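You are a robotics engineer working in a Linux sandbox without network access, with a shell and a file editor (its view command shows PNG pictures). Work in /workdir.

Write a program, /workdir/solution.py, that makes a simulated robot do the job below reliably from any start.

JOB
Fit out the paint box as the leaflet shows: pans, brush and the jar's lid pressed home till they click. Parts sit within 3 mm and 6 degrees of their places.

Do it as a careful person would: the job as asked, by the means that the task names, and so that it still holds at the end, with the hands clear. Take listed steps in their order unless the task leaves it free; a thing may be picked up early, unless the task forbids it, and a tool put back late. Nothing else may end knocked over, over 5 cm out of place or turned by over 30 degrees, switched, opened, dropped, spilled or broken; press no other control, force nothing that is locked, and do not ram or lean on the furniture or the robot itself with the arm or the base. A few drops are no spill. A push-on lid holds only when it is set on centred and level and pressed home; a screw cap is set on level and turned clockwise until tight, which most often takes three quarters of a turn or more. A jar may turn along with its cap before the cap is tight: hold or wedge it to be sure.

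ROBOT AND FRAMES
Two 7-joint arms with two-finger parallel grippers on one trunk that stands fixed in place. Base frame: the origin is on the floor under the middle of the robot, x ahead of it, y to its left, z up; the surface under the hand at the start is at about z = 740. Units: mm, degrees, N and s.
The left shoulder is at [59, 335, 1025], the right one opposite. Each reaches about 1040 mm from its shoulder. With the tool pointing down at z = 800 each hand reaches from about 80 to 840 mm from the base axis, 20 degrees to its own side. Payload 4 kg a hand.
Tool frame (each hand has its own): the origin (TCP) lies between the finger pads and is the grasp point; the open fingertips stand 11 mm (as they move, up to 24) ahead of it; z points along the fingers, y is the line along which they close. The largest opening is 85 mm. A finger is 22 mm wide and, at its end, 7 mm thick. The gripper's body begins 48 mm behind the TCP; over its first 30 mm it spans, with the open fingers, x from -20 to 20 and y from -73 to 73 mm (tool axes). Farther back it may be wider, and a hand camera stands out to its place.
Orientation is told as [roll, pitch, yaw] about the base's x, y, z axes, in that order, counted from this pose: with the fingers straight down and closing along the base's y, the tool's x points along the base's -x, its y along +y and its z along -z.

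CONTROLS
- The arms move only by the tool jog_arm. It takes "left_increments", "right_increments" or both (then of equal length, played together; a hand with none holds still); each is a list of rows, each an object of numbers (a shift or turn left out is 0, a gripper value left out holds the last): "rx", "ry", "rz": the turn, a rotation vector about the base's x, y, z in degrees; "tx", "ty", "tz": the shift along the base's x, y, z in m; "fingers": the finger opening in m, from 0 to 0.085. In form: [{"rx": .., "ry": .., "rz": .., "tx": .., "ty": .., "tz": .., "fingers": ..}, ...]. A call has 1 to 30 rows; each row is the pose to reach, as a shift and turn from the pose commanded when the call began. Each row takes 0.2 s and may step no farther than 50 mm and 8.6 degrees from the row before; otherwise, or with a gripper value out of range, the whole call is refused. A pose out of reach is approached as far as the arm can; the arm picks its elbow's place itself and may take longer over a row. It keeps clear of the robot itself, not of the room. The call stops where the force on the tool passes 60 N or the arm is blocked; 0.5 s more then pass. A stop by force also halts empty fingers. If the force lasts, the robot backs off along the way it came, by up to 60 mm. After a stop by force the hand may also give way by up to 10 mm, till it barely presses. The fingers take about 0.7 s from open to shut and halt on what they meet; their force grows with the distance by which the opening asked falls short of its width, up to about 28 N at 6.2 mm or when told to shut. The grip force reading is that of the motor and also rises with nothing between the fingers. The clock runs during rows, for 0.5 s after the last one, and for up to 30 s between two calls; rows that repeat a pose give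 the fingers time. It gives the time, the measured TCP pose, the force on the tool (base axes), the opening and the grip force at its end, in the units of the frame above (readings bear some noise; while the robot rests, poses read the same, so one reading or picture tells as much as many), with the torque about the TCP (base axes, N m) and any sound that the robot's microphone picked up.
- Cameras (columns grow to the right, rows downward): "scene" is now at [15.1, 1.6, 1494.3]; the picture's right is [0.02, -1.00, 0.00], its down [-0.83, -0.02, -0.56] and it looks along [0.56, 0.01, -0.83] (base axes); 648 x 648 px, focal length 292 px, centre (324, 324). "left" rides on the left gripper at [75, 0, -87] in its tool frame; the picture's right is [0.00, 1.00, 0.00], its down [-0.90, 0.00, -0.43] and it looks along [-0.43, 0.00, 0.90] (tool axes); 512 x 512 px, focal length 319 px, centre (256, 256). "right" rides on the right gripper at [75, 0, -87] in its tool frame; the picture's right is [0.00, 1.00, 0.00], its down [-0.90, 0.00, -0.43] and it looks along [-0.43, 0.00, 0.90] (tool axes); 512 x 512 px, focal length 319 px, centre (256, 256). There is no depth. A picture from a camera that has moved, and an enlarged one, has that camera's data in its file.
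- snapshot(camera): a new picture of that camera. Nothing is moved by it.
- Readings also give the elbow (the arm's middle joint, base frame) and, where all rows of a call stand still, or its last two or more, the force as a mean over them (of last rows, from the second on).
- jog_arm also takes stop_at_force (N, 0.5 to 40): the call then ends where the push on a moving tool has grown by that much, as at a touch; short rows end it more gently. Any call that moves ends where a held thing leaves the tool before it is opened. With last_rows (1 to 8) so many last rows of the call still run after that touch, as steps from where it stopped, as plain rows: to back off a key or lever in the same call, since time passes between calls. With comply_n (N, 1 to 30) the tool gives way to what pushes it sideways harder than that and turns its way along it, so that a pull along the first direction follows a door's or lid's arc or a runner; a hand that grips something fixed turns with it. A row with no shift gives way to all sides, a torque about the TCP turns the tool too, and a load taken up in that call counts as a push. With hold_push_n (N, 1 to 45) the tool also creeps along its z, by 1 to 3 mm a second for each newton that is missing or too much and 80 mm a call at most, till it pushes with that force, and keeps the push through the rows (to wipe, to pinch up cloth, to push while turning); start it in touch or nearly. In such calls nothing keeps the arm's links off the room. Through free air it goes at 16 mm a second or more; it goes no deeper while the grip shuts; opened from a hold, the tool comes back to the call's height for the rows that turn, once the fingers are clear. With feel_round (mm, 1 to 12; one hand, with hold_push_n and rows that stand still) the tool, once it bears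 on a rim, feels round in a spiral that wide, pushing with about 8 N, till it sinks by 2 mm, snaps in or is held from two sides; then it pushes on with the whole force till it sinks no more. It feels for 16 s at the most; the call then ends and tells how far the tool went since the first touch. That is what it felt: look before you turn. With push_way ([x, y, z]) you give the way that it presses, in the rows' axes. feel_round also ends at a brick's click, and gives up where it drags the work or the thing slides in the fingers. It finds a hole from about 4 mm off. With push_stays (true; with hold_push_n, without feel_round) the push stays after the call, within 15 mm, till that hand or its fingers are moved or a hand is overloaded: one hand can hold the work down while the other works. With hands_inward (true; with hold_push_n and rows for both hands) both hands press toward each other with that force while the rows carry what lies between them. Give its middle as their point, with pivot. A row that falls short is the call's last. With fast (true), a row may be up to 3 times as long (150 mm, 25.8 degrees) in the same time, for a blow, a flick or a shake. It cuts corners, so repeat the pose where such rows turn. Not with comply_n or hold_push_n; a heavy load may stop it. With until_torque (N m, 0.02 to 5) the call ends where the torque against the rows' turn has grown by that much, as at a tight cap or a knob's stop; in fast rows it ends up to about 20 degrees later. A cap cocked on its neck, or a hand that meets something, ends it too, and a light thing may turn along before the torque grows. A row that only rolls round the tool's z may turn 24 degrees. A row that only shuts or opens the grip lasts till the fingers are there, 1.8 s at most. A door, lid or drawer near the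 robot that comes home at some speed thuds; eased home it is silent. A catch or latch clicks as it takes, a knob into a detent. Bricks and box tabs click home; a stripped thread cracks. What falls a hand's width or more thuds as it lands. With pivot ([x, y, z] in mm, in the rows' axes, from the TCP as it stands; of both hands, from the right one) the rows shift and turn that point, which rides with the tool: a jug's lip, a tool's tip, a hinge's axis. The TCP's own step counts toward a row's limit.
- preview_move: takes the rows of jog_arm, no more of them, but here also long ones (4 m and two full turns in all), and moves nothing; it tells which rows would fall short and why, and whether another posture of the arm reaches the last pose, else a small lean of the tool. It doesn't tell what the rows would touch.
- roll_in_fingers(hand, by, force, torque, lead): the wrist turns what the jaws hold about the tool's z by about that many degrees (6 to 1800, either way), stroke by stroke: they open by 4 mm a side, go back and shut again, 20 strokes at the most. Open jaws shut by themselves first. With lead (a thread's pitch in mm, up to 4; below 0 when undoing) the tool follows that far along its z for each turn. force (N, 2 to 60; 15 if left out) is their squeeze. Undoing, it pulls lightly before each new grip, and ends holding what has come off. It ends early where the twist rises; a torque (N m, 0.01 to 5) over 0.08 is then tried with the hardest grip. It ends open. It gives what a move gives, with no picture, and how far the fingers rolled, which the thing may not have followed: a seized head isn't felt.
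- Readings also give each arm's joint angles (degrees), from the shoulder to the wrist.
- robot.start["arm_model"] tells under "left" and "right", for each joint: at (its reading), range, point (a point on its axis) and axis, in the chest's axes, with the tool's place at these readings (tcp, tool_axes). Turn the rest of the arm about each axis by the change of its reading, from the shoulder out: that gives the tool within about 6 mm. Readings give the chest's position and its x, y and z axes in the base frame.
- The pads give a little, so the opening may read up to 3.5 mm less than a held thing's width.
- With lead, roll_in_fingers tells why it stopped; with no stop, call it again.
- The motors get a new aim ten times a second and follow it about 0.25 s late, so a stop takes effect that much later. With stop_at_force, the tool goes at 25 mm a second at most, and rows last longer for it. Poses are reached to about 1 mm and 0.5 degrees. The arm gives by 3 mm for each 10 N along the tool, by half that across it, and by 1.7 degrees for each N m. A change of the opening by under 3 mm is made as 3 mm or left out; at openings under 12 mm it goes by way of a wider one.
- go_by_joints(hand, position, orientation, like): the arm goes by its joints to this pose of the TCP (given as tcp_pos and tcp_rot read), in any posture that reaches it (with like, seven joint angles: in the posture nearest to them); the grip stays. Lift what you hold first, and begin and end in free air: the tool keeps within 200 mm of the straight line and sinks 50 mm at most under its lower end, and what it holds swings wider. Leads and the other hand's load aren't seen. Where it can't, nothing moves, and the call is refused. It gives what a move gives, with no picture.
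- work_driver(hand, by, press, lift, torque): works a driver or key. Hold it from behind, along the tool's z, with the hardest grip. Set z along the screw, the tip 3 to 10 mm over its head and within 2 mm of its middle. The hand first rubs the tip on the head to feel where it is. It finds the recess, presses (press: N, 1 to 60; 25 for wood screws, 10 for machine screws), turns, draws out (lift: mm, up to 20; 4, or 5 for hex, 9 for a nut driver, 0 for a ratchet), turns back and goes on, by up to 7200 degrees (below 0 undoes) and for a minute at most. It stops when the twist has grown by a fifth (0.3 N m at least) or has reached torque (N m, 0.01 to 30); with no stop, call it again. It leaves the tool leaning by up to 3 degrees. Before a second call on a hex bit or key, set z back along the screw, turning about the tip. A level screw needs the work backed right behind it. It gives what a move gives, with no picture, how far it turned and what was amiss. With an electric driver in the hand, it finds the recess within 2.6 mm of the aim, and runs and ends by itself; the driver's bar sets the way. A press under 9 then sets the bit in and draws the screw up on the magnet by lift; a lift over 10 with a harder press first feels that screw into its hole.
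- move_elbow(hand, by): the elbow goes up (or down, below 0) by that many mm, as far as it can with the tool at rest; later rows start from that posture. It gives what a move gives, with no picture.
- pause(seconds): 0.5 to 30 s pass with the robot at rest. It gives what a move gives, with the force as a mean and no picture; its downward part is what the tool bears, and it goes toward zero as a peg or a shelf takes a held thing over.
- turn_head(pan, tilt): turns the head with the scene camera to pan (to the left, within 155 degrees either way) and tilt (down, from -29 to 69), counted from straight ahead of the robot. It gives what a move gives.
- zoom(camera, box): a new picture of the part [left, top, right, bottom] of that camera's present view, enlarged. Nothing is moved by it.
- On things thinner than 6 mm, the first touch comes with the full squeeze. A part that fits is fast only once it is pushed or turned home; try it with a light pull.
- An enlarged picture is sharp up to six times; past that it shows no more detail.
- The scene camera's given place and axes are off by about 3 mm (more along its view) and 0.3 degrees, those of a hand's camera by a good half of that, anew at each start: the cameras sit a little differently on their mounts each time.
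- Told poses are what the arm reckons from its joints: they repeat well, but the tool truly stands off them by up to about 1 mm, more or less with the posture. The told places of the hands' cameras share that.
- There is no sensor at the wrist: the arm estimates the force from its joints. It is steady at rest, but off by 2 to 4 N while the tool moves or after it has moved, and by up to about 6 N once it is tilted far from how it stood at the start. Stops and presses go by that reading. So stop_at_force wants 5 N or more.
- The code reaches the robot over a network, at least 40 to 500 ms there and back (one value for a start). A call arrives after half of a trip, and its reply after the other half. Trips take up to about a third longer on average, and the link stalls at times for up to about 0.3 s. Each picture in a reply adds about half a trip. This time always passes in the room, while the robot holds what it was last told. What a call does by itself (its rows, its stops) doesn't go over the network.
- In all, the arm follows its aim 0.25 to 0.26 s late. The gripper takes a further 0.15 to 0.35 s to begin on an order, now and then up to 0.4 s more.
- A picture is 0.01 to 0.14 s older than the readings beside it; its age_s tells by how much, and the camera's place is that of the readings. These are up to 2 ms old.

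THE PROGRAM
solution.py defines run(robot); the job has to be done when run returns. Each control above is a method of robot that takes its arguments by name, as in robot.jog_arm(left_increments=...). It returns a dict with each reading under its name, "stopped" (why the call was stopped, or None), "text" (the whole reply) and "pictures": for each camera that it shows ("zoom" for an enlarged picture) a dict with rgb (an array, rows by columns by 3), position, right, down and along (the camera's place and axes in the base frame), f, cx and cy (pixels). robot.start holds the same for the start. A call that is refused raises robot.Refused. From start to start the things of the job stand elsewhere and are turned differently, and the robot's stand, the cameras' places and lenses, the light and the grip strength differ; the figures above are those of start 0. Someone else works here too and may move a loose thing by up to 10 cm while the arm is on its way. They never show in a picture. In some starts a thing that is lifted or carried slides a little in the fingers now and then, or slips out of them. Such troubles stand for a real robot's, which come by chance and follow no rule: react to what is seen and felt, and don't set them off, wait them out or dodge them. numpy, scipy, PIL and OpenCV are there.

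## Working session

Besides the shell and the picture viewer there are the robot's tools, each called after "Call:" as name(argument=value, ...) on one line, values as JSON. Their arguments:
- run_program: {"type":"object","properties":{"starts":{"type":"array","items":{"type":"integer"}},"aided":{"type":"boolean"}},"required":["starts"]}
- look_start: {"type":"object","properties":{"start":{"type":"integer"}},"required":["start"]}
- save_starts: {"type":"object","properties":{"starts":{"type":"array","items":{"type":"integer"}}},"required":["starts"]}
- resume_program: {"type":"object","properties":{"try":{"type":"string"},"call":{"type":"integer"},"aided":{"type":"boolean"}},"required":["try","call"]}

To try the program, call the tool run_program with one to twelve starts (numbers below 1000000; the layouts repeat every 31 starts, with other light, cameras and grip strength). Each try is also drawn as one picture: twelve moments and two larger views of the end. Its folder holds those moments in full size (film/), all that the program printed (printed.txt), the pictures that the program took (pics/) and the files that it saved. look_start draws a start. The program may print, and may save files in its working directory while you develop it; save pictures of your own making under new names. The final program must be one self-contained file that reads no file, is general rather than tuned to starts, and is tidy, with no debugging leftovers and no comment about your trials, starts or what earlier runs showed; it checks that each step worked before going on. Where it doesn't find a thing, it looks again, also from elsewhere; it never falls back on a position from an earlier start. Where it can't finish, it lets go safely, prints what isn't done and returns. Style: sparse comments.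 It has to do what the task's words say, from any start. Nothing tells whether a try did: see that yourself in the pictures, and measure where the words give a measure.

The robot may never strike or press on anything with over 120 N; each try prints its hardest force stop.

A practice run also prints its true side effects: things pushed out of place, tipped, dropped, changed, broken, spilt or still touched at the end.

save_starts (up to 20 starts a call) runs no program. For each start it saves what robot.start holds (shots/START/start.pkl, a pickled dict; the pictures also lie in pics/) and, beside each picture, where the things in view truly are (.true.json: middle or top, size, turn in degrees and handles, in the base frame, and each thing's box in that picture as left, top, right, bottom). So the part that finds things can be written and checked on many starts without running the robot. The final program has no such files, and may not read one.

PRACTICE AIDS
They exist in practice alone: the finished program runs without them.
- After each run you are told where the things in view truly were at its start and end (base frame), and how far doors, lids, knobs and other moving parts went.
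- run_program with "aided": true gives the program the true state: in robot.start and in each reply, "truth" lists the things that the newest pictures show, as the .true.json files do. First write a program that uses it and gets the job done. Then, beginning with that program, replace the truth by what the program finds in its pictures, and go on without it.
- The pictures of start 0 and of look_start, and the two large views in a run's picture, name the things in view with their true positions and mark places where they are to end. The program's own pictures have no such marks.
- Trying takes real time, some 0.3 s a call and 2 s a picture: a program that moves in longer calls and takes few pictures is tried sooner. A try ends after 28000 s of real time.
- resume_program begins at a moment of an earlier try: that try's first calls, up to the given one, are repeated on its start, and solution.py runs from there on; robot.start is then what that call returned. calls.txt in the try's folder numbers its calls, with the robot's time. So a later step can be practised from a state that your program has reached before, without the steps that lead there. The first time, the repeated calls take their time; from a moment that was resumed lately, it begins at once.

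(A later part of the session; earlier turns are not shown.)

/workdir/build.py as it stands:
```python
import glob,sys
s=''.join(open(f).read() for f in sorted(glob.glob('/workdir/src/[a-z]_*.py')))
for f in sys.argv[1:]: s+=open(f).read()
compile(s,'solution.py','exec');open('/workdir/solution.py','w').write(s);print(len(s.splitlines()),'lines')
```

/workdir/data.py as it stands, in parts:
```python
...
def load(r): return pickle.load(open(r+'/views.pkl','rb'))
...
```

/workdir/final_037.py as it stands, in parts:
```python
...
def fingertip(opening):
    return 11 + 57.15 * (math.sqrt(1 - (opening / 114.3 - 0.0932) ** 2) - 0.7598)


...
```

View /workdir/v/ends.png

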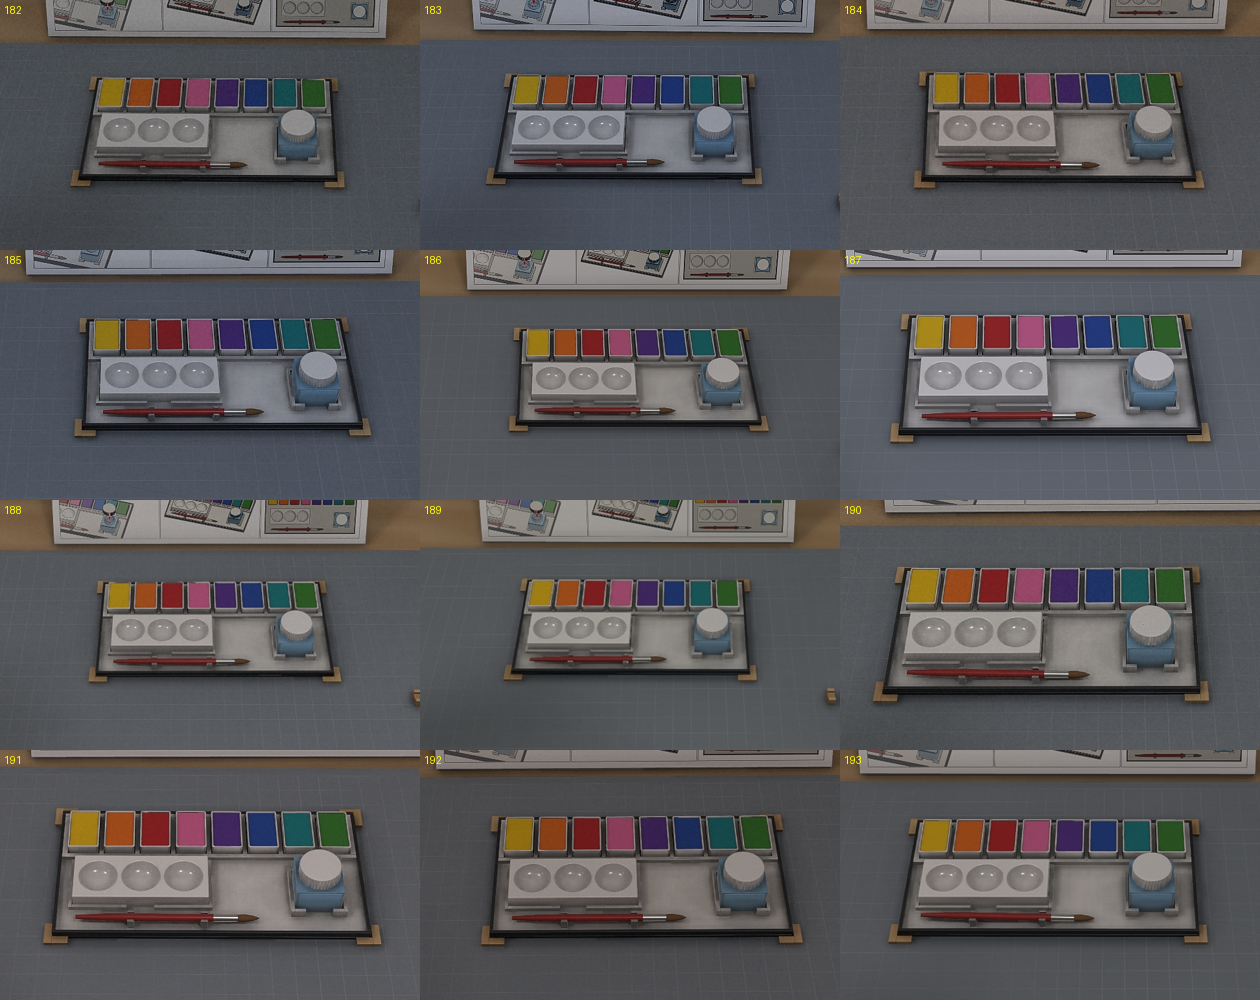

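```bash
cd /workdir && d=runs/037_start188; sed -n 40,105p $d/calls.txt | awk '{printf "%s:%s:%s  ", $1,$2,substr($4,1,4)} END{print ""}'; ls $d/pics/*.png | xargs -n1 basename | sed -n 14,50p | tr '\n' ' '; cat mont.py
```

```text
40:111.4:jog_  41:112.4:jog_  42:112.6:snap  43:114.8:jog_  44:115.0:zoom  45:116.3:jog_  46:118.8:jog_  47:119.8:jog_  48:121.8:jog_  49:124.0:jog_  50:124.2:snap  51:124.8:zoom  52:126.0:jog_  53:129.0:jog_  54:132.4:jog_  55:133.7:jog_  56:135.0:jog_  57:135.2:snap  58:135.8:zoom  59:139.7:jog_  60:139.9:snap  61:141.8:jog_  62:142.0:zoom  63:143.2:jog_  64:145.7:jog_  65:146.7:jog_  66:147.8:jog_  67:149.1:jog_  68:149.3:snap  69:150.9:jog_  70:151.2:zoom  71:152.4:jog_  72:154.9:jog_  73:155.8:jog_  74:157.0:jog_  75:158.3:jog_  76:158.6:snap  77:160.3:jog_  78:160.5:zoom  79:161.8:jog_  80:164.3:jog_  81:165.2:jog_  82:166.3:jog_  83:167.5:jog_  84:167.7:snap  85:169.4:jog_  86:169.6:zoom  87:170.8:jog_  88:173.4:jog_  89:174.3:jog_  90:176.3:jog_  91:180.2:jog_  92:180.4:snap  93:180.9:zoom  94:182.2:jog_  95:184.4:jog_  96:190.2:jog_  97:191.6:jog_  98:192.9:jog_  99:193.1:snap  100:193.6:zoom  101:196.4:jog_  102:196.6:snap  103:198.6:jog_  104:198.8:zoom  105:199.9:jog_  
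029_zoom.png 036_left.png 037_zoom.png 044_left.png 045_zoom.png 048_left.png 050_zoom.png 054_left.png 056_zoom.png 063_left.png 064_zoom.png 072_left.png 073_zoom.png 075_left.png 078_zoom.png 084_left.png 087_zoom.png 094_left.png 096_zoom.png 103_left.png 105_zoom.png 112_left.png 113_zoom.png 120_left.png 121_zoom.png 123_left.png 125_zoom.png 132_left.png 133_zoom.png 140_left.png 141_zoom.png 144_left.png 146_zoom.png 153_left.png 154_zoom.png 160_left.png 162_zoom.png import sys
from PIL import Image
out=sys.argv[1]; n=int(sys.argv[2]); fs=sys.argv[3:]
ims=[Image.open(f).convert('RGB') for f in fs]
w=max(i.width for i in ims); h=max(i.height for i in ims)
W=Image.new('RGB',(w*n,h*((len(ims)+n-1)//n)))
for k,i in enumerate(ims): W.paste(i,((k%n)*w,(k//n)*h))
W.save(out)
```

```bash
cd /workdir && d=runs/037_start188/pics; python3 - <<'E'
from PIL import Image, ImageDraw
import json
d='/workdir/runs/037_start188/pics/'
fs=['075_left','078_zoom','084_left','087_zoom','094_left','096_zoom','103_left','105_zoom']
W=Image.new('RGB',(4*330,2*330))
for k,f in enumerate(fs):
    a=Image.open(d+f+'.png').convert('RGB').resize((330,330)); ImageDraw.Draw(a).text((4,4),f,fill=(255,255,0)); W.paste(a,((k%4)*330,(k//4)*330))
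    j=json.load(open(d+f+'.json')); print(f,{k:j[k] for k in j if k in('position','along')})
W.save('/workdir/v/m188.png')
E
```

```text
075_left {'position': [562.7, 379.8, 976.6], 'along': [-0.4287, 0.0082, -0.9034]}
078_zoom {'position': [566.0, 382.5, 906.8], 'along': [-0.4295, 0.0083, -0.903]}
084_left {'position': [564.0, 383.2, 971.7], 'along': [-0.4299, 0.0041, -0.9028]}
087_zoom {'position': [565.0, 383.7, 905.1], 'along': [-0.4313, 0.0081, -0.9022]}
094_left {'position': [563.9, 383.7, 970.9], 'along': [-0.43, 0.0086, -0.9028]}
096_zoom {'position': [565.2, 383.7, 905.0], 'along': [-0.431, 0.0081, -0.9023]}
103_left {'position': [564.2, 382.8, 970.5], 'along': [-0.4317, 0.0043, -0.902]}
105_zoom {'position': [564.7, 383.8, 905.7], 'along': [-0.43, 0.0087, -0.9028]}
```

View /workdir/v/m188.png

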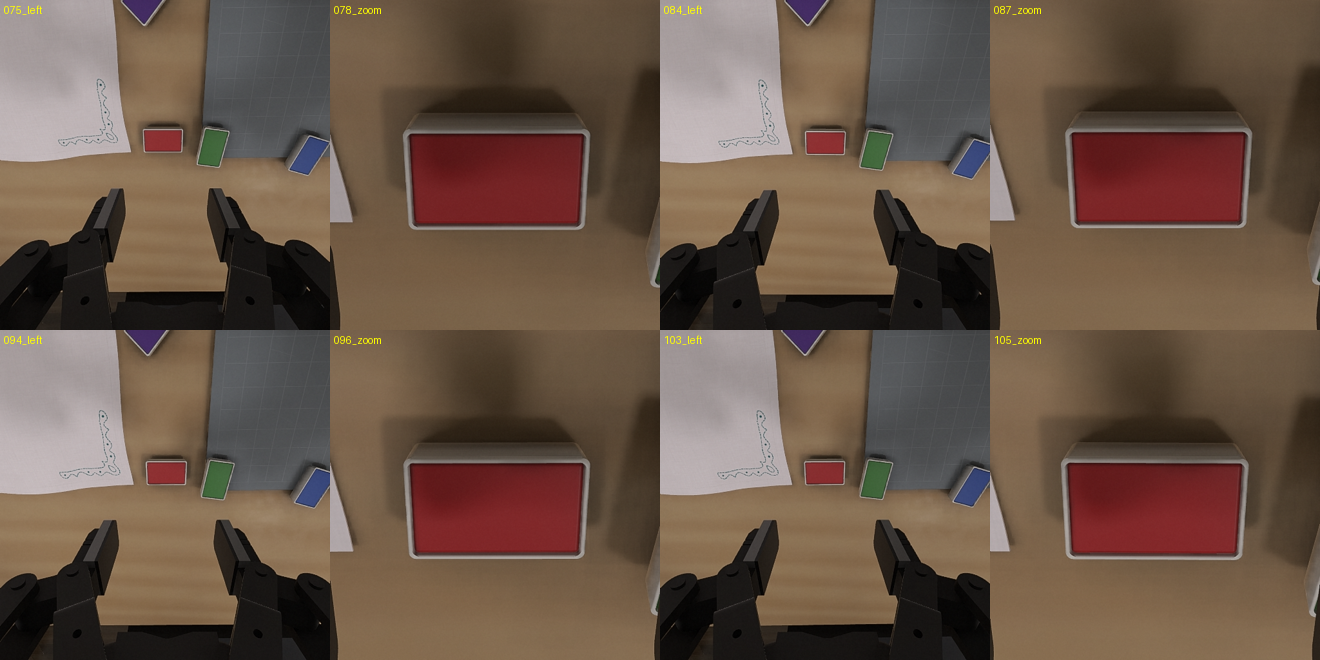

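```bash
cd /workdir && python3 build.py dbg.py && grep -h -B3 -A1 "met something" runs/03[3-6]*/log.txt | cut -c1-200 | head -60; grep -c "met something" runs/0[23]*/printed.txt | grep -v ":0"
```

```text
1603 lines
  #175 t354 l n1  [712.7, 218.9, 807.7] [1.4, 24.6, 98.3] F [-1.5, -0.9, 1.7] op 60.8  
  #176 t358 l n9 {'stop_at_force': 10} [717.1, 205.7, 779.8] [0.8, 24.7, 98.1] F [-0.9, 0.1, 1.8] op 60.8  
  #177 t358 l n1  [718.1, 205.5, 781.6] [0.8, 24.7, 98.1] F [-1.4, -0.2, -0.5] op 60.8  
  take !! the fingers met something above pan 7
recover []
--
  #181 t301 r n1  [742.4, -261.3, 811.2] [-0.1, 7.9, -134.2] F [0.9, 0.4, 1.1] op 64.8  
  #182 t303 r n9 {'stop_at_force': 10} [745.8, -257.7, 779.4] [-0.6, 7.5, -133.7] F [-1.8, 0.1, 4.5] op 65.2  
  #183 t304 r n1  [745.7, -257.7, 779.4] [-0.6, 7.5, -133.8] F [-0.6, 1.0, 2.8] op 64.8  
  take !! the fingers met something above mixing dish
recover []
--
  #131 t246 l n3  [761.4, 311.4, 807.2] [12.7, 9.7, 153.5] F [0.4, 1.7, -1.5] op 44.9  
  #132 t249 l n9 {'stop_at_force': 10} [764.9, 306.2, 775.8] [12.7, 9.7, 153.6] F [1.7, 1.1, -0.5] op 44.9  
  #133 t250 l n1  [765.4, 307.2, 776.6] [12.8, 9.7, 153.6] F [-0.4, 2.2, -0.3] op 44.9  
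  take !! the fingers met something above pan 7
recover []
runs/020_start1/printed.txt:1
runs/022_start100/printed.txt:1
runs/022_start105/printed.txt:1
runs/023_start109/printed.txt:1
runs/024_start14/printed.txt:13
runs/026_start9/printed.txt:1
runs/031_start145/printed.txt:1
runs/033_start135/printed.txt:1
runs/034_start141/printed.txt:1
runs/034_start153/printed.txt:1
runs/037_start184/printed.txt:1
runs/037_start188/printed.txt:3
```

Call:
run_program(starts=[188,184])

```text
start 188: the program ran to its end; ended at 610 s after 327 calls; force stops 0; side effects: none; picture: runs/038_start188/film.png
truly, at the start (base frame, mm): mixing dish middle [760.0, -370.0, 754.0], turned -87.0 degrees; water jar middle [636.0, -255.0, 765.0], turned -84.0 degrees; paint pan middle [654.0, 164.0, 753.0], turned 178.0 degrees; paint pan middle [718.0, 161.0, 753.0], turned -96.0 degrees; paint pan middle [488.0, 385.0, 747.0], turned 179.0 degrees; paint pan middle [718.0, 285.0, 753.0], turned -90.0 degrees; paint pan middle [624.0, 395.0, 747.0], turned 47.0 degrees; paint pan middle [470.0, 218.0, 753.0], turned 73.0 degrees; paint pan middle [738.0, 221.0, 753.0], turned 134.0 degrees; paint pan middle [481.0, 329.0, 753.0], turned 81.0 degrees; jar lid middle [674.0, -346.0, 752.0], turned 120.0 degrees; travel brush middle [537.0, -300.0, 758.0], turned -90.0 degrees; paint parts board middle [623.0, -40.0, 749.0], turned -90.0 degrees; paint box middle [643.0, -40.0, 753.0], turned -90.0 degrees; teal stitched napkin middle [586.0, 552.0, 741.0], its own corners [[718.0, 431.0, 741.0], [709.0, 675.0, 742.0], [462.0, 668.0, 741.0], [471.0, 424.0, 743.0]], 100% lying open
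truly, at the end (base frame, mm): mixing dish middle [627.0, 22.0, 758.0], turned -90.0 degrees; water jar middle [617.0, -135.0, 769.0], turned 0.0 degrees; paint pan middle [684.0, 75.0, 757.0], turned 90.0 degrees; paint pan middle [685.0, 42.0, 757.0], turned -90.0 degrees; paint pan middle [685.0, 9.0, 757.0], turned 90.0 degrees; paint pan middle [685.0, -24.0, 757.0], turned -90.0 degrees; paint pan middle [685.0, -57.0, 757.0], turned -90.0 degrees; paint pan middle [685.0, -90.0, 757.0], turned 90.0 degrees; paint pan middle [685.0, -123.0, 757.0], turned 90.0 degrees; paint pan middle [685.0, -156.0, 757.0], turned 90.0 degrees; jar lid middle [617.0, -135.0, 787.0], turned 150.0 degrees; travel brush middle [586.0, -2.0, 758.0], turned -90.0 degrees; teal stitched napkin middle [586.0, 552.0, 741.0], its own corners [[718.0, 431.0, 741.0], [709.0, 675.0, 742.0], [462.0, 668.0, 741.0], [471.0, 424.0, 743.0]], 100% lying open
pan 1: the fingers met something above pan 1
pan 3: the fingers met something above pan 3
pan 3: the fingers met something above pan 3
pan 3: the fingers met something above pan 3
pan 3: the fingers met something above pan 3
pan 6: the part slipped out of the fingers
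pan 6: the part slipped out of the fingers
The paint box is fitted out.
calls 327 t 609.9

start 184: the program ran to its end; ended at 519 s after 282 calls; force stops 0; side effects: none; picture: runs/038_start184/film.png
truly, at the start (base frame, mm): mixing dish middle [778.0, -345.0, 754.0], turned 175.0 degrees; water jar middle [608.0, -295.0, 765.0], turned -104.0 degrees; paint pan middle [740.0, 106.0, 753.0], turned 100.0 degrees; paint pan middle [748.0, -22.0, 753.0], turned 175.0 degrees; paint pan middle [580.0, 302.0, 751.0], turned -37.0 degrees; paint pan middle [772.0, 175.0, 753.0], turned 160.0 degrees; paint pan middle [554.0, 218.0, 753.0], turned -1.0 degrees; paint pan middle [485.0, 1.0, 753.0], turned 66.0 degrees; paint pan middle [763.0, 298.0, 752.0], turned 61.0 degrees; paint pan middle [493.0, 190.0, 753.0], turned 18.0 degrees; jar lid middle [618.0, -421.0, 752.0], turned 75.0 degrees; travel brush middle [537.0, -350.0, 758.0], turned -90.0 degrees; paint parts board middle [623.0, -90.0, 749.0], turned -90.0 degrees; paint box middle [643.0, -90.0, 753.0], turned -90.0 degrees; teal stitched napkin middle [586.0, 502.0, 741.0], its own corners [[718.0, 381.0, 741.0], [709.0, 625.0, 742.0], [462.0, 618.0, 741.0], [471.0, 374.0, 743.0]], 100% lying open
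truly, at the end (base frame, mm): mixing dish middle [626.0, -28.0, 758.0], turned -90.0 degrees; water jar middle [618.0, -185.0, 769.0], turned 0.0 degrees; paint pan middle [684.0, 26.0, 757.0], turned 90.0 degrees; paint pan middle [684.0, -8.0, 757.0], turned -90.0 degrees; paint pan middle [685.0, -40.0, 757.0], turned -90.0 degrees; paint pan middle [685.0, -73.0, 757.0], turned 90.0 degrees; paint pan middle [685.0, -106.0, 757.0], turned -90.0 degrees; paint pan middle [686.0, -139.0, 757.0], turned 90.0 degrees; paint pan middle [686.0, -172.0, 757.0], turned -90.0 degrees; paint pan middle [686.0, -205.0, 757.0], turned 90.0 degrees; jar lid middle [618.0, -185.0, 786.0], turned 168.0 degrees; travel brush middle [586.0, -52.0, 758.0], turned -90.0 degrees; teal stitched napkin middle [586.0, 502.0, 741.0], its own corners [[718.0, 381.0, 741.0], [709.0, 625.0, 742.0], [462.0, 618.0, 741.0], [471.0, 374.0, 743.0]], 100% lying open
pan 7: pan 7 isn't where it was
mixing dish: mixing dish isn't between the fingers as it should be
The paint box is fitted out.
calls 282 t 518.6
```

```bash
cd /workdir && grep -B8 -A1 "met something" runs/038_start188/log.txt | grep -v -E "zoom|^take \[|^recover" | cut -c1-200; grep -n -A12 "take \['pan 3'" runs/038_start188/log.txt | tail -14 | cut -c1-200
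```

```text
  #21 t76 l n2  [652.7, 164.0, 820.8] [0.1, -0.1, 177.7] F [1.5, -0.6, -1.3] op 61.2  
  fit_closely pan 1 [658.45 181.16 759.8    0.2   -0.1   87.48] q0.96  2.7s
  plan left lean 0.0 tcp [ 0.    0.   15.09] w45 op61 yaw 177 spot None 0.0s
  #23 t80 l n1  [659.1, 181.6, 808.9] [0.0, -0.1, 177.7] F [1.0, -1.4, -2.4] op 61.2  
  #24 t83 l n9 {'stop_at_force': 10} [658.5, 180.8, 778.0] [-0.4, 0.0, 177.2] F [-2.0, 0.5, 3.2] op 61.6  
  #25 t84 l n1  [658.5, 180.9, 778.1] [-0.5, 0.0, 177.2] F [-2.3, 1.1, -0.3] op 61.6  
  take !! the fingers met something above pan 1
--
  #63 t141 l n2  [489.6, 384.3, 818.8] [-0.3, 0.0, 179.7] F [0.4, 0.1, 0.6] op 60.9  
  fit_closely pan 3 [488.44 384.58 753.63  -0.11  -0.03  89.4 ] q0.99  0.1s
  plan left lean 0.0 tcp [ 0.    0.   15.09] w45 op61 yaw 179 spot None 0.0s
  #65 t142 l n1  [488.9, 384.8, 802.9] [0.2, 0.0, 179.1] F [0.7, 1.5, -1.1] op 60.9  
  #66 t145 l n9 {'stop_at_force': 10} [488.5, 385.0, 771.8] [0.5, 0.1, 179.2] F [-2.1, 1.7, 6.0] op 61.2  
  #67 t146 l n1  [488.4, 384.7, 772.1] [0.4, 0.0, 179.2] F [0.5, 0.6, 0.7] op 60.9  
  take !! the fingers met something above pan 3
--
  #71 t150 l n2  [490.1, 383.7, 818.9] [0.2, -0.1, 179.1] F [1.0, 2.5, -1.7] op 60.9  
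  fit_closely pan 3 [488.48 384.3  753.6    0.    -0.01  89.4 ] q0.97  0.1s
  plan left lean 0.0 tcp [ 0.    0.   15.09] w45 op61 yaw 179 spot None 0.0s
  #73 t151 l n1  [488.2, 384.4, 803.4] [-0.3, -0.1, 179.7] F [0.6, 0.8, -1.3] op 60.9  
  #74 t154 l n9 {'stop_at_force': 10} [488.7, 385.1, 771.6] [0.4, 0.2, 179.5] F [0.2, 3.0, 5.8] op 61.2  
  #75 t155 l n1  [488.6, 385.3, 772.0] [0.2, 0.1, 179.6] F [0.9, 0.1, 0.6] op 60.9  
  take !! the fingers met something above pan 3
--
  #79 t159 l n2  [490.0, 382.5, 817.8] [0.1, -0.4, 179.7] F [-0.8, 1.7, 0.7] op 60.9  
  fit_closely pan 3 [488.46 384.42 753.7   -0.21  -0.04  89.47] q0.99  0.1s
  plan left lean 0.0 tcp [ 0.    0.   15.09] w45 op61 yaw 179 spot None 0.0s
  #81 t160 l n1  [488.7, 385.3, 804.8] [0.1, 0.2, 179.1] F [-0.6, 0.1, -1.6] op 60.9  
  #82 t163 l n10 {'stop_at_force': 10} [489.1, 385.3, 771.6] [0.4, 0.6, 179.5] F [0.8, 4.3, 6.6] op 61.2  
  #83 t164 l n1  [489.1, 385.8, 771.7] [0.3, 0.4, 179.5] F [1.1, 1.8, 1.5] op 60.9  
  take !! the fingers met something above pan 3
--
  #87 t168 l n2  [491.0, 384.7, 817.6] [0.2, -0.2, 179.5] F [1.4, 1.1, -1.5] op 60.9  
  fit_closely pan 3 [488.48 384.39 753.62  -0.09  -0.08  89.42] q1.00  0.1s
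  plan left lean 0.0 tcp [ 0.    0.   15.09] w45 op61 yaw 179 spot None 0.0s
  #89 t170 l n1  [488.4, 384.3, 803.7] [-0.3, 0.2, 179.1] F [1.5, 1.4, -0.2] op 60.9  
  #90 t172 l n9 {'stop_at_force': 10} [488.4, 385.3, 771.8] [0.3, 0.1, 179.5] F [1.4, 1.6, 5.7] op 61.2  
  #91 t173 l n1  [488.4, 384.8, 772.2] [0.2, 0.1, 179.5] F [1.9, 0.8, 0.5] op 60.9  
  take !! the fingers met something above pan 3
--
219:take ['pan 3', '']
220-  #97 t179 l n1  [488.5, 384.5, 805.2] [0.0, 0.5, 179.5] F [0.4, 0.3, -0.9] op 60.9  
221-  #98 t182 l n10 {'stop_at_force': 10} [488.1, 385.8, 768.8] [0.1, -0.1, 179.5] F [1.9, 0.7, 1.3] op 60.9  
222-  #99 t184 l n1  [487.8, 385.3, 769.0] [0.1, -0.1, 179.5] F [1.6, 0.0, 0.6] op 45.1  
223-insert ['left', 'pan 3']
224-  #100 t187 l n15  [685.0, 9.9, 802.6] [-0.1, -0.4, 90.0] F [1.0, 1.4, -1.7] op 45.1  
225-  #101 snapshot {'camera': 'left'} 
226-  fit_box (array([642.49, -41.02, 745.88,   0.01,  -0.01,   0.15]), 0.66) 0.2s
227-  #102 zoom {'camera': 'left', 'box': [165, 213, 348, 396]} 
228-  fit_held pan 3 slip [ 0.13  0.19 -0.47 -0.03 -0.67  0.54] q0.96  0.1s
229-  #103 t189 l n1  [684.6, 8.4, 787.8] [-0.1, -0.3, 90.1] F [-1.2, 0.7, -1.0] op 45.1  
230-  #104 t192 l n12 {'stop_at_force': 7} [684.9, 9.0, 780.5] [-0.1, -0.3, 90.1] F [-1.4, 1.1, -1.7] op 45.1 the force on the tool ch 
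231-  #105 t195 l n18 {'stop_at_force': 22} [684.8, 9.2, 779.2] [0.0, -0.3, 90.0] F [-0.6, -0.1, 0.4] op 45.1 the force on the tool ch ['heard: snap']
```

```bash
cd /workdir && grep -B12 -A3 "isn't between" runs/038_start184/log.txt | cut -c1-200; grep -h "find_part pan 8" runs/038_start188/log.txt | head -12
```

```text
  #221 snapshot {'camera': 'right'} 
  find_part mixing dish [ 778.29 -344.01  761.85    0.      0.     85.07] s0.43 0.6s
  plan right lean 4.0 tcp [ 0.    1.11 14.81] w48 op64 yaw -185 spot None 0.0s
  #222 t402 r n3  [774.2, -343.4, 820.4] [0.0, 3.8, 175.3] F [0.2, -0.8, 0.2] op 64.5  
  #223 zoom {'camera': 'right', 'box': [118, 105, 392, 379]} 
  fit_closely mixing dish [ 778.84 -343.25  764.47   -7.11    7.36   84.82] q0.71  3.5s
  plan right lean 4.0 tcp [ 0.    1.11 14.81] w48 op64 yaw -185 spot None 0.0s
take ['mixing dish', '']
  #224 t407 r n2  [776.0, -335.1, 814.5] [9.4, 4.6, 175.4] F [0.2, -0.9, 0.2] op 64.5  
  #225 t410 r n9 {'stop_at_force': 10} [777.6, -340.8, 778.6] [9.4, 4.1, 175.9] F [-0.1, -0.2, -0.5] op 64.5  
  #226 t412 r n1  [780.1, -336.4, 786.6] [9.1, 4.3, 176.1] F [-0.1, 2.0, 7.9] op 0.0  
  #227 t414 r n1  [779.8, -336.3, 786.2] [9.0, 4.2, 176.0] F [0.6, -0.9, -0.3] op 64.0  
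  take !! mixing dish isn't between the fingers as it should be
recover []
  #228 t415 r n2  [774.7, -332.8, 823.0] [9.5, 4.2, 176.1] F [-0.2, -0.4, -1.4] op 64.0  
approach ['mixing dish']
  find_part pan 8 [483.53 328.03 758.99   0.     0.   171.46] s0.45 1.2s
  find_part pan 8 [480.88 328.3  759.41   0.     0.   171.3 ] s0.34 0.2s
  find_part pan 8 [480.73 328.05 759.49   0.     0.   171.45] s0.33 0.2s
  find_part pan 8 [480.78 327.48 759.56   0.     0.   171.45] s0.33 0.2s
  find_part pan 8 [481.27 328.14 759.52   0.     0.   171.54] s0.33 0.2s
  find_part pan 8 [481.18 328.01 759.42   0.     0.   171.52] s0.33 0.2s
  find_part pan 8 [480.98 327.84 759.36   0.     0.   171.52] s0.48 0.3s
```

```bash
cd /workdir && export OMP_NUM_THREADS=1 && grep -A8 "met something above pan 1" runs/038_start188/log.txt | cut -c1-160; python3 - <<'E'
import json, numpy as np, importlib.util
from PIL import Image, ImageDraw
spec=importlib.util.spec_from_file_location('S','/workdir/final_037.py'); S=importlib.util.module_from_spec(spec); import sys; sys.modules['S']=S; spec.loader.exec_module(S)
d='/workdir/runs/037_start188/pics/094_left'
j=json.load(open(d+'.json')); print(j)
im=Image.open(d+'.png').convert('RGB')
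K=5; box=(60,270,220,430)
big=im.crop(box).resize((160*K,160*K),Image.BICUBIC).point(lambda v:min(255,int(255*(v/255)**0.5)))
dr=ImageDraw.Draw(big)
f=j['f'] if 'f' in j else j.get('focal_px',319)
eye=np.array([75,0,-87.]); right=np.array([0,1,0.]); down=np.array([-0.903,0,-0.43]); along=np.array([-0.43,0,0.903])
def P(x,y,z):
    v=np.array([x,y,z])-eye; u=256+f*v@right/(v@along); w=256+f*v@down/(v@along); return ((u-box[0])*K,(w-box[1])*K)
op=60.9; tip=S.fingertip(op)
for t,c in ((0,'lime'),(4,'cyan'),(8,'yellow'),(12,'orange'),(16,'red')):
    dr.line([P(11,-(op/2+t),tip),P(11,-(op/2+t),tip-38)],fill=c)
for h in (0,7,13,20,38): dr.line([P(11,-(op/2),tip-h),P(11,-(op/2+16),tip-h)],fill='white')
big.save('/workdir/v/finger.png')
E
```

```text
  take !! the fingers met something above pan 1
recover []
  #26 t85 l n2  [657.9, 179.8, 823.6] [-0.4, 0.1, 177.2] F [-0.7, -0.6, -3.1] op 61.2  
approach ['pan 1']
  #27 t86 l n2  [658.4, 182.1, 889.6] [0.1, 0.1, 177.7] F [0.3, 1.1, -1.9] op 61.2  
  #28 snapshot {'camera': 'left'} 
  find_part pan 1 [672.57 230.62 759.97   0.     0.    81.35] s0.63 0.3s
  find_part pan 2 [717.9  160.68 759.94   0.     0.    -5.83] s0.72 0.3s
  find_part pan 4 [717.71 284.74 760.26   0.     0.     0.18] s0.43 0.2s
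{'position': [563.9, 383.7, 970.9], 'right': [-0.0134, -0.9999, -0.0031], 'down': [-0.9028, 0.0107, 0.43], 'along': [-0.43, 0.0086, -0.9028], 'f': 318.7, 'cx': 256.0, 'cy': 256.0, 'age_s': 0.084}
```

View /workdir/v/finger.png

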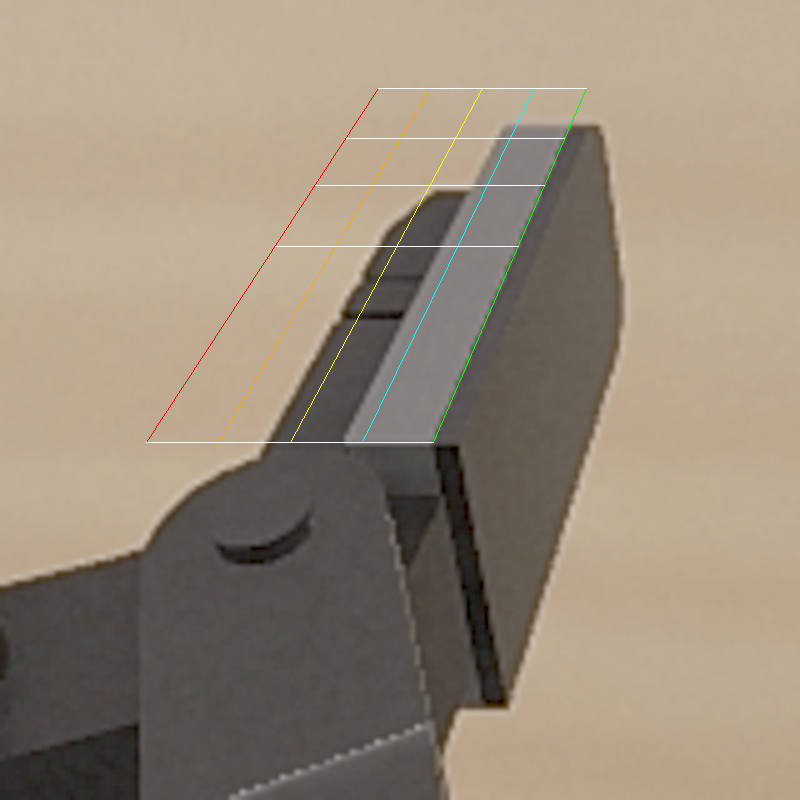

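```bash
cd /workdir && export OMP_NUM_THREADS=1 && grep -A16 "isn't between" runs/038_start184/log.txt | cut -c1-170; python3 - <<'E'
from PIL import Image, ImageDraw
import glob,os,json
d='/workdir/runs/038_start184/pics/'
fs=sorted(glob.glob(d+'*.png'))
sel=[f for f in fs if 'right' in f or 'zoom' in f]
idx=[i for i,f in enumerate(sel) if 'right' in f and abs(json.load(open(f[:-3]+'json'))['position'][1]+350)<90 and json.load(open(f[:-3]+'json'))['position'][0]>760]
print([os.path.basename(sel[i]) for i in idx])
pick=[sel[j] for i in idx[:2] for j in (i,i+1)]
W=Image.new('RGB',(4*340,340))
for k,f in enumerate(pick):
    a=Image.open(f).convert('RGB').resize((340,340)); ImageDraw.Draw(a).text((4,4),os.path.basename(f),fill=(255,255,0)); W.paste(a,(k*340,0))
W.save('/workdir/v/m184.png')
E
```

```text
  take !! mixing dish isn't between the fingers as it should be
recover []
  #228 t415 r n2  [774.7, -332.8, 823.0] [9.5, 4.2, 176.1] F [-0.2, -0.4, -1.4] op 64.0  
approach ['mixing dish']
  #229 t416 r n3  [769.7, -343.5, 893.5] [-0.1, 3.8, 175.0] F [0.5, -0.7, 0.9] op 64.0  
  #230 snapshot {'camera': 'right'} 
  find_part mixing dish [ 778.22 -359.62  761.89    0.      0.     83.81] s0.45 0.5s
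  plan right lean 4.0 tcp [ 0.    1.11 14.81] w48 op64 yaw -186 spot None 0.0s
  #231 t418 r n3  [774.4, -359.9, 822.0] [-0.2, 4.2, 174.0] F [0.2, -0.6, -0.8] op 64.0  
  #232 zoom {'camera': 'right', 'box': [117, 107, 389, 379]} 
  fit_closely mixing dish [ 779.04 -360.18  761.7     0.05   -0.13   83.83] q0.68  3.7s
  find_part mixing dish [ 779.03 -360.19  761.54    0.      0.     83.83] s0.20 0.3s
  fit_closely mixing dish [ 779.05 -360.19  761.7     0.07   -0.13   83.83] q0.68  3.6s
  fit_closely mixing dish [ 779.21 -359.77  764.11   -6.66    7.2    83.64] q0.71  3.6s
  fit_closely mixing dish [ 779.06 -360.19  761.72    0.08   -0.15   83.83] q0.68  3.6s
  fit_closely mixing dish [ 779.04 -360.18  761.69    0.04   -0.11   83.83] q0.68  3.7s
  fit_closely mixing dish [ 816.82 -363.81  764.31   -7.23    6.76   83.62] q0.65  3.3s
['255_right.png', '265_right.png']
```

View /workdir/v/m184.png

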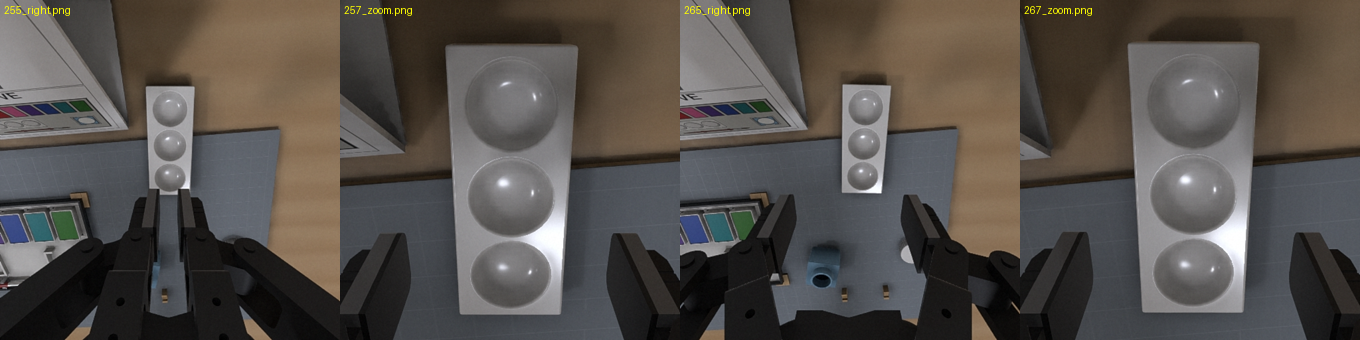

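```bash
cd /workdir && grep -A34 "isn't between" runs/038_start184/log.txt | tail -18 | cut -c1-170; sed -n '/^def best_fit/,$p' src/d_find.py; cat rec.py; cat src/b_vision.py | sed -n '/^def fit(/,$p'
```

```text
  fit_closely mixing dish [ 741.17 -355.98  762.09    1.14    0.66   83.65] q0.56  3.3s
  find_outline !! mixing dish isn't seen
  plan right lean 4.0 tcp [ 0.    1.11 14.81] w48 op64 yaw -186 spot None 0.0s
take ['mixing dish', '']
  #233 t446 r n1  [776.0, -359.7, 812.3] [-0.1, 3.8, 173.5] F [0.1, -0.7, -0.4] op 64.0  
  #234 t448 r n9 {'stop_at_force': 10} [777.3, -359.2, 775.1] [-0.1, 4.0, 173.9] F [0.4, -0.7, -0.9] op 64.0  
  #235 t449 r n1  [778.1, -360.5, 776.6] [-0.1, 4.0, 173.9] F [0.7, -0.9, 0.5] op 64.0  
  #236 t450 r n1  [778.0, -361.0, 777.5] [-0.2, 4.0, 173.9] F [1.5, -1.0, -0.6] op 48.0  
insert ['right', 'mixing dish']
  #237 t456 r n22  [472.2, -138.8, 805.5] [-0.2, 3.1, -122.3] F [-0.1, -0.4, -1.7] op 48.0  
  #238 t458 r n11  [627.1, -29.0, 804.9] [-0.1, 3.9, -90.0] F [0.4, -0.5, -2.4] op 48.0  
  #239 snapshot {'camera': 'right'} 
  fit_box (array([642.06, -88.66, 745.94,  -0.02,  -0.  ,   0.09]), 0.63) 0.3s
  #240 zoom {'camera': 'right', 'box': [92, 122, 415, 445]} 
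  fit_held mixing dish slip [-0.05 -0.43  0.52  0.19 -0.43 -0.09] q0.72  0.6s
  #241 t460 r n1  [626.7, -28.3, 791.7] [0.1, 3.9, -90.0] F [0.6, -0.9, -1.6] op 48.0  
  #242 t463 r n13 {'stop_at_force': 7} [626.9, -27.7, 781.5] [0.0, 4.0, -90.0] F [0.2, -2.1, 0.0] op 48.0 the force on the tool ch 
  #243 t464 r n1  [625.8, -28.0, 781.5] [0.0, 4.0, -90.0] F [-0.2, -0.5, -0.6] op 52.5  
def best_fit(view, part, guesses, blockers, sigma):
    best = None, 0.0
    for guess in guesses:
        with suppress(NotSeen):
            best = max(best, fit_part(view, part, guess, blockers, sigma), key=lambda fit: fit[1])
        if best[1] > 0.85:
            break
    return best


def find_part(view, part, middle, reach, blockers):
    """Where a part lies, taken as level, and a score for that."""
    kind, found, tilt = part.kind, [], 5 if part.hue is None else 1
    plan = Plan(view, (*middle, BOARD_Z + (9 if kind is BRUSH else kind.height - 1)), reach, blockers)
    for spot, score in plan.patches(None if part.white else part.hue, *kind.patch):
        if kind is BRUSH:
            guesses = [spot @ turn(z=a) @ shift(y=-y) for y in (10, 25) for a in (0, 180)]
        else:
            guesses = [spot @ turn(z=a) for a in (range(0, 90, 18) if kind is JAR else [0])]
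        pose, share = best_fit(view, part, guesses, blockers, np.minimum(kind.sigma, (20, 20, 1, tilt, tilt, 20)))
        if pose is not None:
            found.append((score * (share ** 2 if part.hue is None else (1 + share) / 2), level(pose)))
    score, pose = max(found, key=lambda item: item[0], default=(0, None))
    if score < 0.17:
        raise NotSeen(f"{part.name} isn't seen")
    return pose, score


def fit_closely(view, part, rough, blockers):
    """A part's pose in all six freedoms, from an enlarged picture."""
    if part.kind is BRUSH:  # taken as level, since its pitch hardly shows
        rough, lies = level(rough), [turn(), shift(y=40) @ turn(z=180)]
    else:
        lies = [turn()] + [turn(z=a) @ turn(x=13) @ turn(z=-a) for a in range(0, 360, 60)]
    ray = view.eye - rough[:3, 3]
    guesses = [shift(*(rise * ray / ray[2])) @ rough @ lie for lie in lies for rise in (0, 12, 24, 36)]
    return best_fit(view, part, guesses, blockers, part.kind.sigma)


def find_outline(view, part, middle, reach, blockers):
    """Where a part lies on or among things of its own colour."""
    kind, spots = part.kind, []
    top = kind.edges[abs(kind.edges[:, 0, 2]) < 1]
    yaws = [0] if kind is LID else np.arange(0, 180, 4)
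    for rise in (2, 10, 18, 34):
        plan = Plan(view, (*middle, BOARD_Z + kind.height + rise), reach, blockers, 1.5)
        spots += plan.outlines(top[::max(1, len(top) // 60)], yaws)
    for spot, score in sorted(spots, key=lambda item: -item[1]):
        if score > 0.5 and (fit := fit_closely(view, part, spot, blockers))[1] > 0.72:
            return fit[0]
    raise NotSeen(f"{part.name} isn't seen")


def fit_held(view, part, hand, load, blockers):
    """A held part's pose in the hand. It can only slide and swivel between the pads."""
    edges = carried(part.edges, load)
    core = [solid.moved(load) for solid in part.kind.core]
    best, merit = None, 0.45
    for swivel in (0, -12, 12, -24, 24):
        with suppress(NotSeen):
            guess = hand @ shift(z=-15) @ turn(y=swivel) @ shift(z=15)
            scan = EdgeScan(view, edges, guess, core, blockers, 16)
            pose = guess @ twist(scan.search(grid((8, 0.8), (0.8, 0.8), (6, 1), 0, (6, 2), (1, 1)))[0])
            pose, share = refine(view, edges, pose, (5, 0.7, 5, 1, 4, 1), core, blockers, hand)
            share -= abs(untwist(inv(hand) @ pose)[4]) / 120
            if share > merit:
                best, merit = pose, share
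        if merit > 0.8:
            break
    if best is None:
        raise NotSeen(f"{part.name} doesn't show in the hand")
    return inv(hand) @ best @ load, merit


def mount_from(sightings):
    """A hand camera's mounting error and the box's pose, from (view, the box as fitted in it)."""
    def misfit(v):
        box = shift(v[6], v[7], BOARD_Z) @ turn(z=v[8])
        errors = [untwist(inv(box) @ view.told @ twist(v[:6]) @ inv(view.pose) @ seen) for view, seen in sightings]
        return np.r_[np.ravel(np.divide(errors, (0.4, 0.4, 0.4, 0.1, 0.1, 0.1))), v[:6] / (1.5, 1.5, 2, 0.2, 0.2, 0.2)]

    first = sightings[0][1]
    v = least_squares(misfit, np.r_[np.zeros(6), first[:2, 3], yaw_of(first)]).x
    if abs(misfit(v)).max() > 5:
        raise NotSeen("the views of the box disagree")
    return twist(v[:6]), shift(v[6], v[7], BOARD_Z) @ turn(z=v[8])
from dev import *
def unplain(x):
    if isinstance(x,dict) and 'view' in x:
        v=View.__new__(View);v.rgb=np.float32(x['rgb'])/0.8;v.told=x['told'];v.pose=x['pose'];v.eye=v.pose[:3,3];v.f=x['f'];v.centre=x['centre'];return v
    if isinstance(x,dict) and 'part' in x:
        p=[p for p in parts_in_order([0]*8) if p.name==x['part']][0];p.hue=x['hue'];return p
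    if isinstance(x,dict) and 'solid' in x: return Solid(*x['solid'])
    if isinstance(x,list): return [unplain(y) for y in x]
    return x
def rec(run): return unplain(pickle.load(open(f'/workdir/runs/{run}/rec.pkl','rb')))
def tile(ims,n,name):
    ims=[cv2.resize(i,(512,512)) if i.shape[0]!=512 else i for i in ims]
    while len(ims)%n: ims.append(np.zeros_like(ims[0]))
    cv2.imwrite(name,np.vstack([np.hstack(ims[i:i+n]) for i in range(0,len(ims),n)])[...,::-1])
_unplain=unplain
def unplain(x):
    y=_unplain(x)
    if isinstance(x,dict) and x.get('tipped') and y.kind is PAN: y.kind=PAN_ON_SIDE if x['height']==28 else PAN_UPSIDE_DOWN
    return y
```

```bash
cd /workdir && export OMP_NUM_THREADS=1 && sed -n '/^class EdgeScan/,/^class Plan/p' src/b_vision.py; sed -n '/^def fit_part/,/^def best_fit/p' src/d_find.py; cat dev.py | head -40; grep -n "rec" dbg.py | head -20
```

```text
class EdgeScan:
    """The picture's gradients across those edges of a model that show at a pose."""

    def __init__(self, view, edges, pose, solids, blockers, span):
        eye = apply(inv(pose), view.eye)
        edges = edges[((eye - edges[:, 0]) * edges[:, 2]).sum(1) > 0]
        edges = edges[view.inside(view.project(apply(pose, edges[:, 0])), 4)]
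        for solid in solids:
            edges = edges[~solid.hides(edges[:, 0], eye, -0.3)]
        for solid in blockers:
            edges = edges[~solid.hides(apply(pose, edges[:, 0]), view.eye, 1.5)]
        if len(edges) < 20:
            raise NotSeen("too few edges show")
        self.points, along, _, inner, tint = edges.transpose(1, 0, 2)
        self.pixels = view.project(apply(pose, self.points))

        def motion(step):
            return view.project(apply(pose, self.points + step)) - self.pixels

        tangent = motion(0.1 * along)
        tangent /= norm(tangent, axis=1, keepdims=True)
        self.normal = tangent[:, ::-1] * (1, -1)
        self.jacobian = np.column_stack([(motion(apply(twist(0.01 * e), self.points) - self.points) * self.normal).sum(1)
                                         for e in np.eye(6)]) * 100
        self.scale = view.f / np.median(norm(self.points - eye, axis=1))
        self.offsets = np.arange(-(reach := math.ceil(span * self.scale) + 4), reach + 0.1, 0.5)
        line = self.pixels[:, None] + self.normal[:, None] * self.offsets[:, None]
        rgb = sum(view.sample(line + k * tangent[:, None]) for k in (-1.5, 0, 1.5)) / 3
        slope = 2 * ndimage.gaussian_filter1d((rgb * tint[:, None]).sum(2), 2, order=1, mode="nearest")
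        slope /= ndimage.uniform_filter1d(rgb.mean(2), 17) + 15
        sign = np.sign((motion(0.1 * inner) * self.normal).sum(1))[:, None] * inner.any(1)[:, None]
        self.slope = np.where(sign == 0, abs(slope), (sign * slope).clip(0))

    def search(self, steps):
        """The twist among steps that lays most of the model on edges, and its score."""
        some = np.linspace(0, len(self.slope) - 1, min(160, len(self.slope))).astype(int)
        strength = self.slope[some] / (self.slope[some] + 0.03)
        strength = ndimage.maximum_filter1d(strength, 1 + 2 * round(0.8 * self.scale))
        scores = np.zeros(len(steps))
        for row, jacobian in zip(strength, self.jacobian[some]):
            scores += row.take((steps @ (2 * jacobian) + (0.5 - 2 * self.offsets[0])).astype(int), mode="clip")
        return steps[scores.argmax()], scores.max() / len(some)

    def nearest(self, width):
        """Each sample's offset to the likeliest edge within about width pixels, and its weight."""
        left, mid, right = self.slope[:, :-2], self.slope[:, 1:-1], self.slope[:, 2:]
        likely = (mid > left) * (mid >= right) * mid / (mid + 0.1) * np.exp(-0.5 * (self.offsets[1:-1] / width) ** 2)
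        rows, best = np.arange(len(mid)), likely.argmax(1)
        a, b, c = left[rows, best], mid[rows, best], right[rows, best]
        offset = self.offsets[best + 1] + (0.25 * (a - c) / (a - 2 * b + c - 1e-9)).clip(-0.5, 0.5)
        return offset, (likely.max(1) > 1e-3) * b ** 2 / (b ** 2 + 0.015 ** 2)


def grid(*reaches):
    """Twists on a grid, from (reach, step) for each of the six freedoms or 0 for a fixed one."""
    axes = [np.arange(-r[0], r[0] + 1e-6, r[1]) if r else [0.0] for r in reaches]
    return np.stack(np.meshgrid(*axes), -1).reshape(-1, 6)


def refine(view, edges, pose, sigma, solids=(), blockers=(), prior=None, spans=(1.5, 1.0, 0.6, 0.4, 0.3)):
    """Fits a model's edges to a picture; gives the pose and the share of them that were found."""
    prior = pose if prior is None else prior
    stiffness = np.diag(1 / np.square(sigma))
    for span in spans:
        scan = EdgeScan(view, edges, pose, solids, blockers, 2 * span)
        width = max(span * scan.scale, 1.2)
        offset, weight = scan.nearest(width)
        away, step = untwist(inv(prior) @ pose), np.zeros(6)
        for soft in np.geomspace(2 * width, max(0.7, 0.4 * width), 6):
            w = weight / (1 + ((offset - scan.jacobian @ step) / soft) ** 2) ** 2 * min(1, 60 / len(weight))
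            a = scan.jacobian.T * w
            step = np.linalg.solve(a @ scan.jacobian + stiffness, a @ offset - stiffness @ away)
        pose = pose @ twist(step)
    miss = (offset - scan.jacobian @ step) / max(0.9, 0.22 * scan.scale)
    return pose, np.mean((weight > 0.3) / (1 + miss ** 4))
def fit_part(view, part, guess, blockers, sigma):
    """Fits a lying part's pose near a guess; gives it and the share of its edges that were found."""
    kind, edges = part.kind, part.edges
    if part.tipped:
        return fit_tipped(view, part, guess, blockers, sigma)
    pose = guess @ twist(EdgeScan(view, edges, guess, kind.core, blockers, 16).search(kind.search)[0])
    if kind is PAN:
        pose, _ = refine(view, edges[PAN_PAINT], pose, sigma, (), blockers, spans=(4, 2.5, 1.5, 1))
        return refine(view, edges, pose, sigma, (), blockers, guess, spans=(0.8, 0.5, 0.4, 0.3))
    return refine(view, edges, pose, sigma, kind.core, blockers, guess, spans=(2.5, 1.5, 1.0, 0.6, 0.4, 0.3))


def best_fit(view, part, guesses, blockers, sigma):
import glob
def source(): return ''.join(open(f).read() for f in sorted(glob.glob('/workdir/src/[a-z]_*.py')))
exec(compile(source(),'sol','exec'),globals())
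from data import *
np.set_printoptions(precision=2,suppress=True,linewidth=170)
def overlay(view,edges,pose,solids=(),blockers=(),im=None,col=(255,0,0)):
    if im is None: im=(np.clip(view.rgb/np.percentile(view.rgb,99.5),0,1)**.8*255).astype('uint8').copy()
    try: sc=EdgeScan(view,edges,pose,solids,blockers,1)
    except NotSeen: return im
    for u in sc.pixels: cv2.circle(im,tuple((u*16).astype(int)),12,col,-1,cv2.LINE_AA,4)
    return im
def told(p):
    T=shift(*p['tcp']);T[:3,:3]=Rotation.from_euler('xyz',p['rot'],degrees=True).as_matrix()@np.diag([-1.,1,-1]);return T
def tipz(w): return 11+57.15*(math.sqrt(1-(w/114.3-.0932)**2)-.7598)
def fingers(T,w):
    t=tipz(w);L=[cuboid((-24,24),(-75,75),(-120,-44))]
    for s in(-1,1): L+=[cuboid((-11,11),(s*w/2,s*(w/2+8)),(t-20,t)),cuboid((-14,14),(s*w/2,s*(w/2+16)),(t-40,t-20)),cuboid((-20,20),(s*(w/2-10),s*75),(-50,t-40))]
    return [x.moved(T) for x in L]
FITS=pickle.load(open('/workdir/boxfits.pkl','rb'))
def vw(r,p):
    h=p.get('hand','scene');f=FITS[r]
    if h not in f['white']: return None
    return View(p,f['mount'].get(h,np.eye(4)),f['white'][h])
def hsv(c): return cv2.cvtColor(np.float32(c).reshape(1,1,3),cv2.COLOR_RGB2HSV)[0,0]
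5:np.set_printoptions(precision=2, suppress=True, linewidth=200)
61:for _n in ("begin", "survey", "approach", "take", "insert", "set_down", "recover", "push_along", "drag_along", "press", "inspect", "stand_up"): _wrapm(_n)
80:    _pk.dump(plain(_REC), open("rec.pkl", "wb"))
```

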